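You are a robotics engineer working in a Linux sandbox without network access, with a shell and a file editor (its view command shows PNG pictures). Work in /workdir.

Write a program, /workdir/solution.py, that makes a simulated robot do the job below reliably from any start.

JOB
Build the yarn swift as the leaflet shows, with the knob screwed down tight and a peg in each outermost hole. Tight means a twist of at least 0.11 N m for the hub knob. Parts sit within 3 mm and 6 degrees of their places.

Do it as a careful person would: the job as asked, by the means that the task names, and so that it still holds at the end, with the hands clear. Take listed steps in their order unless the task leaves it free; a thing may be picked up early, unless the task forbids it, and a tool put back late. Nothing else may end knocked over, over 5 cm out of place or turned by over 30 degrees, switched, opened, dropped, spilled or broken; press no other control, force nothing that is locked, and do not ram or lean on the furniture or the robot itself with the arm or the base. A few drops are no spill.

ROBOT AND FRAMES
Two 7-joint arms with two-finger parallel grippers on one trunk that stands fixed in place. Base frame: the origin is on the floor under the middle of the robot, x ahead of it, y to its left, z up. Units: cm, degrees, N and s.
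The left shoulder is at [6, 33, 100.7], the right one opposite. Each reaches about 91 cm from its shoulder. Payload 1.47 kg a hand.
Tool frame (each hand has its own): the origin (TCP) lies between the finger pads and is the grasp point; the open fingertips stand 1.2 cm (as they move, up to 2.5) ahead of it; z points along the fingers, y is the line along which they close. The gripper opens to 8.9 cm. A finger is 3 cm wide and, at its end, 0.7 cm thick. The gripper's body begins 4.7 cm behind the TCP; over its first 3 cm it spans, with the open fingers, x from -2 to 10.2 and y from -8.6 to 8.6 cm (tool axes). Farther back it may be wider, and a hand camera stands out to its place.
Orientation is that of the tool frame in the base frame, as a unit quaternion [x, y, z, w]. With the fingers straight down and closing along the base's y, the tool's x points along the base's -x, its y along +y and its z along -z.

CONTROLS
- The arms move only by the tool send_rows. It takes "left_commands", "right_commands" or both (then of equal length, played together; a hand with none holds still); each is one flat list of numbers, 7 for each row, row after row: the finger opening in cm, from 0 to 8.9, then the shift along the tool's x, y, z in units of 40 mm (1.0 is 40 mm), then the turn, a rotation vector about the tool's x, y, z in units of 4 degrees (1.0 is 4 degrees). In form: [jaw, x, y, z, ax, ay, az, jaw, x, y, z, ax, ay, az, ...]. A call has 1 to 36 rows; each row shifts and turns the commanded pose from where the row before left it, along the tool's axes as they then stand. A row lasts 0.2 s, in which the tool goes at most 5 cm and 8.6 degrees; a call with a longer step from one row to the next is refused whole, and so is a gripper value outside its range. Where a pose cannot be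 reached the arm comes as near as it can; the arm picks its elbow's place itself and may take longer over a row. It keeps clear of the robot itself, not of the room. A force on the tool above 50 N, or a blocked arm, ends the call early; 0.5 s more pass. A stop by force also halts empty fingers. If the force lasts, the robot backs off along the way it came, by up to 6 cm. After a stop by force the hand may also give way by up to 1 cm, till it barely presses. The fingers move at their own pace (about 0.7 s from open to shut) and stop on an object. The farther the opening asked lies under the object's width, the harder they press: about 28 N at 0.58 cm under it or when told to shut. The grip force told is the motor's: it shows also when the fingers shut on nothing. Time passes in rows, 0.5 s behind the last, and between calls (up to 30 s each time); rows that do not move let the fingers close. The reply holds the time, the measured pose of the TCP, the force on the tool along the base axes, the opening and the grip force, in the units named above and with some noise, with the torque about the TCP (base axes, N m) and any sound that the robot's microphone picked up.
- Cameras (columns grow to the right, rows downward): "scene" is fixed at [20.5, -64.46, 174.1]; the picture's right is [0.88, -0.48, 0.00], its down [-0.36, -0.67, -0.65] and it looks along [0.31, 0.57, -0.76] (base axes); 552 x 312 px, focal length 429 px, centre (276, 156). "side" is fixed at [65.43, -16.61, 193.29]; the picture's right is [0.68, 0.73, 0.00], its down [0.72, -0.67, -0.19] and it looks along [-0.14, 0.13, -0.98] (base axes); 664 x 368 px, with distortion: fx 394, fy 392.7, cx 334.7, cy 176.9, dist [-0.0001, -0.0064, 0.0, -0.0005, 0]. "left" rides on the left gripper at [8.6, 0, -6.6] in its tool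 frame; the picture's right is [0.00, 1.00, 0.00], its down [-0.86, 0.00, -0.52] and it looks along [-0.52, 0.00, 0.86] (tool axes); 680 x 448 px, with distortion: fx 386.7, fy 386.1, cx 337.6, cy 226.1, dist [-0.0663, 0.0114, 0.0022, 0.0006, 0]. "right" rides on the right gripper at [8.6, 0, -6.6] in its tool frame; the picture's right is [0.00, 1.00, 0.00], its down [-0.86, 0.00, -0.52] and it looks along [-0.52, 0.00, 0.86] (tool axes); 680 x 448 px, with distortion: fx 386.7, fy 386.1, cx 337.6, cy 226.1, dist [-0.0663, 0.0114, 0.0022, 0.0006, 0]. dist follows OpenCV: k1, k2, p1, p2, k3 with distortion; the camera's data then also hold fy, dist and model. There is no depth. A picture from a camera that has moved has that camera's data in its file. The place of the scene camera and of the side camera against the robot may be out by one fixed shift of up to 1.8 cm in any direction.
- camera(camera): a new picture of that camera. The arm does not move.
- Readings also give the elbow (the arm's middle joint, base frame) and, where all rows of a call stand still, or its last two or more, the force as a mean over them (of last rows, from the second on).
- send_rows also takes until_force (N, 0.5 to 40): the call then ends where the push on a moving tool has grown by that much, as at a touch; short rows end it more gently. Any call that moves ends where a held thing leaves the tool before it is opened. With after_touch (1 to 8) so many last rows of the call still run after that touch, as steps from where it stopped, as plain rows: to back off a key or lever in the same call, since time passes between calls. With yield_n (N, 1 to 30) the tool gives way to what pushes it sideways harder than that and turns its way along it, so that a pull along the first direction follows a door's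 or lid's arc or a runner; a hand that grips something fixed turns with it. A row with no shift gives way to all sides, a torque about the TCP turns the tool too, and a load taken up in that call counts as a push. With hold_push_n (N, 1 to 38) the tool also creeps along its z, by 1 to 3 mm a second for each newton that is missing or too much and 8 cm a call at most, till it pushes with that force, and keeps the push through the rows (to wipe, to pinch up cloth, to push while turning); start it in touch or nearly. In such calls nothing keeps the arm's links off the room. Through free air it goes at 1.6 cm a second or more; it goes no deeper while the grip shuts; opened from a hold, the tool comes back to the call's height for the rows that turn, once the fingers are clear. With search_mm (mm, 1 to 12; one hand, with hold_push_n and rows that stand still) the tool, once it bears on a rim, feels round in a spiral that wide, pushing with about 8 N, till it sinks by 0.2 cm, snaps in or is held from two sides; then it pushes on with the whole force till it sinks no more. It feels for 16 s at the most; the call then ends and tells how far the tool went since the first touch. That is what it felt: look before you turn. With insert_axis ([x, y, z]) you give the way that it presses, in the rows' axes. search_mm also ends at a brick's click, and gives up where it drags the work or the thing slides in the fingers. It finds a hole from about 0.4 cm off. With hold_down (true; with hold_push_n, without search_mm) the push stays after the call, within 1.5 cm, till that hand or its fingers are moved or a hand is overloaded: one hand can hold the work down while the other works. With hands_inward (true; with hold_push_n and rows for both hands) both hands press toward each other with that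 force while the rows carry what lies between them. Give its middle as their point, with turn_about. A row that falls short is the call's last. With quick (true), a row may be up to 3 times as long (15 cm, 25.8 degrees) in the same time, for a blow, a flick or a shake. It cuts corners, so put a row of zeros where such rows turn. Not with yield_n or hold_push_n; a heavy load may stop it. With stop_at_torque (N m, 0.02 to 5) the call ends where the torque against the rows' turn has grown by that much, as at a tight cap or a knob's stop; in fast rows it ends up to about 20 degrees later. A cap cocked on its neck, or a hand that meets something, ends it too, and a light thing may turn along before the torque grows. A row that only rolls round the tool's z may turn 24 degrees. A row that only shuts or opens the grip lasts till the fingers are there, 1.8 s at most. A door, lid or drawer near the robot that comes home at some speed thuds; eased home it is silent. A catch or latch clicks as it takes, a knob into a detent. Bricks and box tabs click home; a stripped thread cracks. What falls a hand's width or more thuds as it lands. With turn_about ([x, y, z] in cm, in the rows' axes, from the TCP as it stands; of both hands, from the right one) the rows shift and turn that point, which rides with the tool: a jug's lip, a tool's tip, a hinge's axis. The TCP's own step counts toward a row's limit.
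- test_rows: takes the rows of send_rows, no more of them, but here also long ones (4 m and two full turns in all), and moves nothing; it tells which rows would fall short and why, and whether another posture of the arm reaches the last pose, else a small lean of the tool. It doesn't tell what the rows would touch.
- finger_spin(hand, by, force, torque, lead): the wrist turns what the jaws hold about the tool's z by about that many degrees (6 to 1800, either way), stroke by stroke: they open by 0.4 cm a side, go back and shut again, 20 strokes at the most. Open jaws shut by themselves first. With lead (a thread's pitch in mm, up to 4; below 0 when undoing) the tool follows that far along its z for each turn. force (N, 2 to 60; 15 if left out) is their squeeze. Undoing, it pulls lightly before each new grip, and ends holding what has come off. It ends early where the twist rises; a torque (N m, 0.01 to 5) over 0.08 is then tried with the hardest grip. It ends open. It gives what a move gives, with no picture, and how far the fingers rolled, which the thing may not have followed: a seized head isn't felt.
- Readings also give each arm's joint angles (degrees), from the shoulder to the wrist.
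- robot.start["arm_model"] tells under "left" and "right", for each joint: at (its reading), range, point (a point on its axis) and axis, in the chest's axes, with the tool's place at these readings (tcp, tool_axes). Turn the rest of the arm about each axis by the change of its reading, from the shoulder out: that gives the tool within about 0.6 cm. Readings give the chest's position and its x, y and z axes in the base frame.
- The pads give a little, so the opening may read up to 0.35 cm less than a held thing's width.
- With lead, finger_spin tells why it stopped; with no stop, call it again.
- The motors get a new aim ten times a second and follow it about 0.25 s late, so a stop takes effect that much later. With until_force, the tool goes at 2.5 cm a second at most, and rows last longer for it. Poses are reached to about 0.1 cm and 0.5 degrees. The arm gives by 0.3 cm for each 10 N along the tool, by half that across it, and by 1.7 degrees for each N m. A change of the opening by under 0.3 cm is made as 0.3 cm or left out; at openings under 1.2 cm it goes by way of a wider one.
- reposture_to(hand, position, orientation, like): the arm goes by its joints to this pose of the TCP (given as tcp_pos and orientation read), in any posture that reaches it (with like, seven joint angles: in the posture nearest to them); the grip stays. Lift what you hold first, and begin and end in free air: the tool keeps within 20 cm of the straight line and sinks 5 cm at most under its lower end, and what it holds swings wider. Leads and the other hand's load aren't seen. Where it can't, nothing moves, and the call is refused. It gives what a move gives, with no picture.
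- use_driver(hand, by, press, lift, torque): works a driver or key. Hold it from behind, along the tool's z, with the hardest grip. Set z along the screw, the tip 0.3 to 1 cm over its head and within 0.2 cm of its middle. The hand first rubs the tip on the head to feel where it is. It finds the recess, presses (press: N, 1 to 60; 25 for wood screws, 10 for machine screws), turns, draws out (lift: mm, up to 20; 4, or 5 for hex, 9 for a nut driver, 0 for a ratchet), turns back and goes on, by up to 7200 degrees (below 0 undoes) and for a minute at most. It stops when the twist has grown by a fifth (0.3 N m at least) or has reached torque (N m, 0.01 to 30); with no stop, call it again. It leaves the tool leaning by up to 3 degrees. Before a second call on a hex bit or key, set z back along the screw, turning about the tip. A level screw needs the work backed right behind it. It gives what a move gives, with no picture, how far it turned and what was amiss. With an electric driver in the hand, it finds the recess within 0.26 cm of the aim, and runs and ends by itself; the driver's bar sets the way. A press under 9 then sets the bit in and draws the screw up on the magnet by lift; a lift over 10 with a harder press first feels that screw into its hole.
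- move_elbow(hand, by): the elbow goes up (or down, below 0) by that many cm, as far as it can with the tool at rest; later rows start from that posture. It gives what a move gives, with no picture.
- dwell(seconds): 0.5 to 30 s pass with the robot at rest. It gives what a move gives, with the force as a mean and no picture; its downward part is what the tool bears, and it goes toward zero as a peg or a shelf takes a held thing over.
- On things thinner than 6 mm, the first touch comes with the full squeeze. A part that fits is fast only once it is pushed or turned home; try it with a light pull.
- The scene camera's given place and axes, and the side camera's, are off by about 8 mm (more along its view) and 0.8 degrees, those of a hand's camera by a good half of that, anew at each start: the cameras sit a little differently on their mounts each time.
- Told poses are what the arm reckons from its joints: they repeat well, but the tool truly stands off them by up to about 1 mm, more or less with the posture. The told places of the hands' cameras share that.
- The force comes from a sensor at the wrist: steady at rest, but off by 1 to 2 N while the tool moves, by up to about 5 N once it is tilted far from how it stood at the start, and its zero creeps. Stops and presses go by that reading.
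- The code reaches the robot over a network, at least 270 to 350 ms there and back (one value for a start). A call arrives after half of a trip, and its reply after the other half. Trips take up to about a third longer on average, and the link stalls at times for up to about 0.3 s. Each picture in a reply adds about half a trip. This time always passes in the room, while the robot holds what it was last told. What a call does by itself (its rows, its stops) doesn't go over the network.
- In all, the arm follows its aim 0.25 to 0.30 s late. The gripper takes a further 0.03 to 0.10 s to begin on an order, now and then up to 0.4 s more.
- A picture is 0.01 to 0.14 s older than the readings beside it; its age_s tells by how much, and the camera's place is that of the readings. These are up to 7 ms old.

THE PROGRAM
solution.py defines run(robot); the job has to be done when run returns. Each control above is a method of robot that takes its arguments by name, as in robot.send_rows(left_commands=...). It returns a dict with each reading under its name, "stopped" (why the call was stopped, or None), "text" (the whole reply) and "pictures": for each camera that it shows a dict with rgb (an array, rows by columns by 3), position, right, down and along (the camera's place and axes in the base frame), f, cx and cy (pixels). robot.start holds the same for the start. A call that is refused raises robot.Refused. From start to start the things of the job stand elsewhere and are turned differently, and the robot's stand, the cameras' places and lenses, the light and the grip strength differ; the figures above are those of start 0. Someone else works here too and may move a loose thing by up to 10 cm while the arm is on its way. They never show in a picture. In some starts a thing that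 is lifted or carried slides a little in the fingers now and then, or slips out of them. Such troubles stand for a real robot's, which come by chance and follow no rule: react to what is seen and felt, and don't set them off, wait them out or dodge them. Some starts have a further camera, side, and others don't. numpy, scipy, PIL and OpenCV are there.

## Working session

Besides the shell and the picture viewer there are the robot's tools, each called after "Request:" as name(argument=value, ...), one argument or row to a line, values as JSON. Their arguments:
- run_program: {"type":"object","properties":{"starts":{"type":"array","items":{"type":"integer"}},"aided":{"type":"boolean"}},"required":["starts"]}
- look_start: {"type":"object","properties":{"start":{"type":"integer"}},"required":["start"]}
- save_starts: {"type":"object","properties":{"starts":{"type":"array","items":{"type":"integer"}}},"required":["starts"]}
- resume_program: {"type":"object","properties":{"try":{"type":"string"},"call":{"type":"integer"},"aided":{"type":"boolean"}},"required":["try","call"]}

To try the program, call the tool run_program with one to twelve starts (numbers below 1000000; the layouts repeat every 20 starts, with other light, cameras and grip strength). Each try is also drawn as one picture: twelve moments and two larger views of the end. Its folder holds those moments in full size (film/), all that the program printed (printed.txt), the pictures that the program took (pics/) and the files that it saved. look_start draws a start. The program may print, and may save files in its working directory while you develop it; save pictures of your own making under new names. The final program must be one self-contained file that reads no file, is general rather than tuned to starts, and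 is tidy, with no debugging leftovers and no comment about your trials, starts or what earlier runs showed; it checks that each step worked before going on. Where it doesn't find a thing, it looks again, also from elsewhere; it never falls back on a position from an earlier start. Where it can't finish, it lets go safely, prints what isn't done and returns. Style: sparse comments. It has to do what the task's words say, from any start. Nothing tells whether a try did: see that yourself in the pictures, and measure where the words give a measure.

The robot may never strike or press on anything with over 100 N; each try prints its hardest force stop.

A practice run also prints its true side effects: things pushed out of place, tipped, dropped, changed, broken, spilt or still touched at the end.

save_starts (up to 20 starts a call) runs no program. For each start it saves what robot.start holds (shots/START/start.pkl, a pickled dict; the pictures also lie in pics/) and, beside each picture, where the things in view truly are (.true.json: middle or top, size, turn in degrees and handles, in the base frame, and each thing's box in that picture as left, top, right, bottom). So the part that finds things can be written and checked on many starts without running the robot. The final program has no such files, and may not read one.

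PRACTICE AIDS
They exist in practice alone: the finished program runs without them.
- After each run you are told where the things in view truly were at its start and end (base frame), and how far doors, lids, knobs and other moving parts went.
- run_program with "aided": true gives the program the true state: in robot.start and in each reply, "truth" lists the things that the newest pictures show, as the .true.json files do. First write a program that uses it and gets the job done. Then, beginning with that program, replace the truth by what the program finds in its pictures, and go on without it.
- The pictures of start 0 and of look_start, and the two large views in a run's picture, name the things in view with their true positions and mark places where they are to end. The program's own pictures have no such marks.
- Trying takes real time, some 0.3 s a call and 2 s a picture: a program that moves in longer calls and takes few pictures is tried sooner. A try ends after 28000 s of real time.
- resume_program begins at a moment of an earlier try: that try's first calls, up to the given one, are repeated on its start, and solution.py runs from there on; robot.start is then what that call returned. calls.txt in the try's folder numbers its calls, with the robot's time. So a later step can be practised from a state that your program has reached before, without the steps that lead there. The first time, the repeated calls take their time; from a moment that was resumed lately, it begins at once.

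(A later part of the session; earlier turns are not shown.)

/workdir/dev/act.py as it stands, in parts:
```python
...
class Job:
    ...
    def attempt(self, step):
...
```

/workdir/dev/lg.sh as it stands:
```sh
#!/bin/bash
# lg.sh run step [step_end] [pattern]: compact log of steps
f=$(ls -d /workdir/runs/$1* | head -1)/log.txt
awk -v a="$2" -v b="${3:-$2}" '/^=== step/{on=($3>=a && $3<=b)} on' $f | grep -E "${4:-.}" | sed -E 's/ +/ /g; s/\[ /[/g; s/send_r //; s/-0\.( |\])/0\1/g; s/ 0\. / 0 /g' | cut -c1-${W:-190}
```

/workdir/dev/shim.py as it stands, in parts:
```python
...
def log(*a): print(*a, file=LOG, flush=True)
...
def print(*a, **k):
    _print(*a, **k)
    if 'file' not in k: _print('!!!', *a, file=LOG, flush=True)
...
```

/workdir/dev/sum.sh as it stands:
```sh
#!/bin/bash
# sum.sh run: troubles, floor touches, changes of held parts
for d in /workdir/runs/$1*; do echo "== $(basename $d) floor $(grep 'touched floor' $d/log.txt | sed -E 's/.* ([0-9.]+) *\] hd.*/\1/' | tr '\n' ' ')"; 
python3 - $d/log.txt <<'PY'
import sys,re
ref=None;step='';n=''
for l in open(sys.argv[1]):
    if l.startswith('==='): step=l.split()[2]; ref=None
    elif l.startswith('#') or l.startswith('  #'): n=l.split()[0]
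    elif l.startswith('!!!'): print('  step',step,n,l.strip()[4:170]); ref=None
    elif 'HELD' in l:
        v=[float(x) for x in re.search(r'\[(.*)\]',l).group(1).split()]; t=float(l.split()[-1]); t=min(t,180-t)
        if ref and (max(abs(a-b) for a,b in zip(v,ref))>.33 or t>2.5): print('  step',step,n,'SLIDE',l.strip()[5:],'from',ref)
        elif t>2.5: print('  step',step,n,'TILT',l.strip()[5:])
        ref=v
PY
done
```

```bash
cd /workdir && bash dev/sum.sh 01[678] 2>&1 | sed -E 's/ +/ /g' | cut -c1-150; W=170 bash dev/lg.sh 018_start10 1 1 '^  #|!!!|HELD' | head -40
```

```text
== 016_start0 floor 
 step 9 #270 calls 270 clock 678 real 933
== 016_start1 floor 
 step 9 #268 calls 268 clock 683 real 938
== 016_start3 floor 
 step 3 #106 trouble: the fingers did not close on the arm with the notch up
 step 9 #291 calls 291 clock 716 real 990
== 016_start4 floor 
 step 9 #252 SLIDE peg [ 0. -0.41 5.39] tilt 4 from [-0.08, -0.18, 5.4]
 step 9 #260 calls 260 clock 666 real 932
== 016_start5 floor 
 step 9 #296 calls 296 clock 701 real 973
== 016_start6 floor 
 step 9 #258 calls 258 clock 632 real 869
== 017_start7 floor 75.26 75.3 75.28 
 step 4 #123 trouble: the fingers met something on the way to the arm with the notch down
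 step 9 #283 calls 283 clock 700 real 963
== 017_start8 floor 75.32 75.35 75.28 
 step 4 #132 trouble: the arms on the hub are not seen well
 step 4 #139 SLIDE h down [ 3.52 -0.02 2.37] tilt 176 from [3.52, -0.1, 1.97]
 step 9 #281 calls 281 clock 708 real 949
== 017_start9 floor 75.36 75.27 75.3 
 step 9 #269 calls 269 clock 680 real 873
== 018_start10 floor 75.29 75.32 
 step 1 #56 ODD STOP stopped in row 5 (right hand): the held thing left the tool; the commanded pose is now the measured one
 step 1 #57 trouble: the spacer slipped out of the fingers
 step 1 #77 ODD STOP stopped in row 6 (right hand): the held thing left the tool; the commanded pose is now the measured one
 step 1 #77 SOUND ['heard: thud']
 step 1 #78 trouble: the spacer slipped out of the fingers
 step 5 #180 ODD STOP the grip shut on nothing
 step 5 #181 ODD STOP the jaws are shut, and hold nothing
 step 5 #182 ODD STOP the jaws are shut, and hold nothing
 step 9 #293 calls 293 clock 761 real 1075
== 018_start11 floor 75.34 75.36 75.35 
 step 9 #264 calls 264 clock 659 real 975
== 018_start12 floor 75.35 75.35 75.43 
 step 1 #70 trouble: the spacer is not where it was
 step 9 #279 calls 279 clock 703 real 997
== 018_start13 floor 75.33 75.38 
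 step 9 #224 SLIDE peg [-0.09 -0.38 5.21] tilt 3 from [-0.06, -0.24, 5.21]
 step 9 #236 calls 236 clock 600 real 861
== 018_start14 floor 75.38 75.37 75.38 
 step 6 #179 SLIDE peg [-0.28 -0.07 4.85] tilt 0 from [-0.21, -0.06, 5.19]
 step 7 #195 SLIDE peg [ 0.09 -0.41 5.14] tilt 4 from [-0.07, -0.2, 5.19]
 step 9 #275 calls 275 clock 690 real 1000
== 018_start15 floor 75.35 75.34 75.32 
 step 9 #278 calls 278 clock 698 real 1016
== 018_start16 floor 75.33 75.29 75.35 
 step 6 #203 SLIDE peg [0.1 0.45 5.04] tilt 4 from [0.04, 0.07, 5.18]
 step 9 #301 calls 301 clock 760 real 1060
== 018_start17 floor 75.34 75.38 75.35 
 step 4 #136 trouble: the arm with the notch down is not at its seat
 step 4 #176 e {part.name}', lambda part=part: self.fit_part(part)
 step 4 #176 <run_path>.Stuck: the arm with the notch down could not be found
 step 4 #176 calls 176 clock 380 real 467
== 018_start18 floor 75.36 75.33 75.32 75.4 
 step 0 #44 trouble: the foot is not where it was
 step 4 #173 trouble: the arms on the hub are not seen well
 step 4 #178 trouble: the arms on the hub are not seen well
 step 4 #183 trouble: the arms on the hub are not seen well
 step 9 #314 calls 314 clock 790 real 1042
 #49 112s l n=23 [38.21, 65.94, 107.32] F [-0.1, -0.4, 0.1] open 3.47 j [-137, 22, 106, 103, -22, 84, -8] 
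 #50 117s r n=20 [61.65, -0.56, 87.4] F [0.0, -0.3, -0.3] open 6.21 j [31, 40, -2, 76, 1, 65, -25] 
 #52 119s r n=2 [61.49, -0.88, 83.16] F [0.0, -0.1, -0.3] open 6.21 j [31, 41, -2, 80, 1, 58, -26] 
 #54 121s r n=2 [61.59, -0.98, 81.68] F [0.1, 0.1, -0.2] open 6.21 j [31, 43, -1, 81, 1, 57, -26] 
 #55 124s r n=12 [61.52, -0.99, 78.2] F [0.0, -0.2, -0.5] open 6.21 j [31, 46, -1, 82, 1, 53, -26] 
 #56 127s r n=1 [61.55, -0.97, 78.23] F [0.0, -0.2, -0.3] open 4.29 j [31, 46, -1, 82, 1, 53, -26] 
!!! ODD STOP stopped in row 5 (right hand): the held thing left the tool; the commanded pose is now the measured one
 #57 128s r n=5 [61.53, -0.96, 81.2] F [-0.1, -0.1, -0.6] open 0.0 j [31, 43, -1, 81, 1, 56, -26] STOP stopped in row 5 (right hand): the held thing
!!! trouble: the spacer slipped out of the fingers
 #58 130s r n=6 [61.54, -0.98, 89.19] F [-0.2, 0.0, -0.3] open 0.0 j [30, 38, -1, 76, 0, 66, -25] 
 #59 135s r n=17 [37.87, -66.14, 107.39] F [-0.1, 0.0, -0.4] open 0.0 j [-7, -5, -37, 104, -3, 80, -24] 
 #60 138s l n=9 [55.58, 38.69, 111.3] F [-0.7, -0.1, 0.3] open 3.47 j [-132, 24, 133, 118, -22, 54, 9] 
 #62 141s l n=7 [55.35, 14.69, 111.28] F [-0.6, -0.2, 0.2] open 3.47 j [-123, 10, 150, 111, -20, 56, 34] 
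 #64 145s l n=14 [37.87, 66.05, 107.29] F [0.2, 0.1, 0.4] open 3.47 j [-134, 28, 106, 102, -26, 86, -4] 
 #65 149s r n=17 [55.24, 2.62, 111.37] F [0.3, -1.5, -0.7] open 0.0 j [23, 10, 21, 89, -24, 64, 50] 
 #67 152s r n=6 [55.39, -17.38, 111.41] F [0.1, -1.0, -0.4] open 0.0 j [11, -11, 9, 114, -9, 53, 24] 
 #69 159s r n=10 [61.49, -0.73, 87.17] F [-0.4, -0.2, -0.5] open 6.11 j [20, 40, 14, 77, -10, 64, 20] 
 #71 161s r n=2 [61.5, -0.95, 83.2] F [-0.3, -0.1, -0.2] open 6.11 j [20, 42, 14, 81, -11, 59, 21] 
 #73 164s r n=2 [61.58, -0.96, 81.6] F [-0.3, -0.1, -0.5] open 6.11 j [20, 44, 13, 81, -11, 57, 21] 
 #74 167s r n=12 [61.55, -0.99, 78.13] F [-0.2, -0.1, -0.4] open 6.11 j [21, 46, 13, 82, -12, 53, 21] 
 #75 169s r n=1 [61.56, -1.0, 78.18] F [-0.2, -0.2, -0.3] open 4.32 j [20, 46, 13, 82, -12, 53, 21] 
 #76 171s r n=5 [61.52, -0.99, 81.21] F [-0.3, 0.1, -0.5] open 4.32 j [20, 44, 13, 81, -11, 57, 21] 
 HELD spacer [-0.12 0.07 1.78] tilt 0
!!! ODD STOP stopped in row 6 (right hand): the held thing left the tool; the commanded pose is now the measured one
!!! SOUND ['heard: thud']
 #78 174s r n=11 [59.24, 0.51, 87.99] F [-0.4, 0.0, -0.6] open 0.0 j [21, 37, 15, 81, -10, 64, 20] STOP stopped in row 6 (right hand): the held thing
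!!! trouble: the spacer slipped out of the fingers
 #79 176s r n=6 [59.2, 0.56, 95.99] F [-0.2, -0.1, -0.2] open 0.0 j [22, 34, 15, 73, -9, 75, 19] 
 #80 180s r n=17 [37.82, -66.12, 107.48] F [-0.2, 0.1, -0.3] open 0.0 j [-20, -4, -25, 104, -2, 80, -25] 
 #81 183s l n=9 [55.79, 38.78, 111.3] F [-0.6, -0.1, 0.7] open 3.47 j [-126, 26, 129, 117, -26, 56, 12] 
 #83 186s l n=7 [55.55, 14.92, 111.35] F [-0.6, -0.4, 0.5] open 3.47 j [-118, 11, 145, 111, -21, 56, 35] 
 #85 191s l n=14 [37.96, 65.96, 107.4] F [0.2, 0.0, 0.4] open 3.47 j [-131, 33, 107, 102, -32, 89, 0] 
 #86 195s r n=17 [55.82, 2.9, 111.04] F [0.0, -1.0, -0.2] open 0.0 j [13, 13, 33, 87, -28, 65, 52] 
 #88 198s r n=6 [55.56, -17.16, 111.42] F [0.1, -1.0, -0.3] open 0.0 j [-1, -11, 20, 113, -6, 53, 22] 
 #90 206s r n=10 [61.73, -0.91, 87.05] F [-0.2, 0.3, -0.4] open 6.11 j [14, 42, 24, 77, -17, 65, 29] 
 #92 208s r n=2 [61.57, -0.89, 83.14] F [-0.3, 0.5, -0.4] open 6.11 j [14, 44, 23, 79, -18, 60, 30] 
 #94 210s r n=2 [61.58, -1.02, 81.68] F [-0.1, 0.2, 0.0] open 6.11 j [14, 45, 23, 80, -18, 59, 30] 
 #95 213s r n=12 [61.64, -0.97, 78.07] F [-0.2, 0.5, -0.1] open 6.11 j [13, 48, 23, 81, -21, 55, 32] 
 #96 215s r n=1 [61.63, -1.0, 78.06] F [-0.3, 0.2, -0.1] open 4.08 j [13, 48, 23, 81, -21, 55, 32] 
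 #97 217s r n=5 [61.62, -0.98, 81.09] F [-0.3, 0.5, -0.4] open 4.08 j [13, 46, 24, 80, -20, 58, 31] 
```

```bash
cd /workdir
python3 - <<'EOF'
import re,glob,collections,numpy as np
S=collections.defaultdict(list)
for f in glob.glob('/workdir/runs/01[78]_*/log.txt'):
    prev=None
    for l in open(f):
        m=re.match(r'    (refit|in_hand|sits) (.{1,6}) \[.* d \[(.*?)\] \[(.*?)\] sc (\d+) su ([\d.]+) h (\d+)',l)
        if m: S[m[1],m[2]].append([float(m[3].split()[2]),int(m[5]),float(m[6]),int(m[7])])
for k,v in sorted(S.items()):
    a=np.array(v); print(k,len(a),'dz',np.percentile(a[:,0],[0,50,100]).round(2),'score',np.percentile(a[:,1],[0,5,50]),'support',np.percentile(a[:,2],[0,5,50]).round(2),'holes',np.bincount(a[:,3].astype(int)))
EOF
```

```text
('in_hand', 'h down') 106 dz [-0.46 -0.01  0.8 ] score [178.  507.5 577. ] support [0.01 0.04 0.05] holes [ 2 55 49]
('in_hand', 'knob') 76 dz [-0.22 -0.01  0.03] score [ 92.    97.75 137.5 ] support [0.31 0.32 0.42] holes [76]
('in_hand', 'peg') 480 dz [-0.32 -0.01  0.39] score [141. 198. 241.] support [0.37 0.52 0.62] holes [480]
('in_hand', 'spacer') 26 dz [-0.11 -0.04  0.39] score [126.   143.25 295.  ] support [0.2  0.25 0.57] holes [ 0 26]
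('in_hand', 'tch up') 78 dz [-0.79 -0.01  0.1 ] score [162.   237.75 492.5 ] support [0.02 0.02 0.04] holes [ 8 37 33]
('in_hand', 'washer') 82 dz [-0.5  -0.08  0.05] score [150.   174.25 206.5 ] support [0.42 0.5  0.59] holes [82]
('refit', 'foot') 208 dz [-1.13 -0.    1.44] score [ 13.  421.  549.5] support [0.02 0.68 0.84] holes [208]
('refit', 'h down') 52 dz [-0.82 -0.01  0.64] score [799.  821.1 859. ] support [0.33 0.33 0.36] holes [ 0  0  0  0 52]
('refit', 'knob') 44 dz [-0.41 -0.    1.03] score [125.  147.  178.5] support [0.69 0.74 0.9 ] holes [44]
('refit', 'peg') 176 dz [-0.18  0.    0.78] score [160.  181.5 211. ] support [0.64 0.69 0.84] holes [176]
('refit', 'spacer') 59 dz [-0.64  0.    0.72] score [  0.  218.7 284. ] support [0.   0.59 0.91] holes [ 1 58]
('refit', 'tch up') 48 dz [-0.86 -0.01  0.75] score [708.  719.  760.5] support [0.24 0.26 0.31] holes [ 0  0  0  0 48]
('refit', 'washer') 48 dz [-0.33 -0.01  0.99] score [137.   141.35 177.  ] support [0.49 0.56 0.7 ] holes [48]
('sits', 'h down') 3 dz [-0.04 -0.03 -0.01] score [710. 716. 770.] support [0.31 0.31 0.34] holes [0 0 0 3]
('sits', 'he hub') 18 dz [-0.23 -0.06  0.12] score [640.   651.05 750.5 ] support [0.23 0.26 0.3 ] holes [ 0  0  0 18]
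('sits', 'knob') 11 dz [-0.13 -0.03  0.11] score [94. 95. 99.] support [0.44 0.46 0.52] holes [11]
('sits', 'peg') 44 dz [-0.05  0.07  0.17] score [162.  173.6 203.5] support [0.68 0.7  0.81] holes [44]
('sits', 'tch up') 3 dz [-0.16 -0.05 -0.01] score [674.  674.9 683. ] support [0.27 0.27 0.29] holes [0 0 0 3]
('sits', 'washer') 12 dz [-0.21 -0.13 -0.05] score [201.   202.65 212.5 ] support [0.92 0.92 0.93] holes [12]
```

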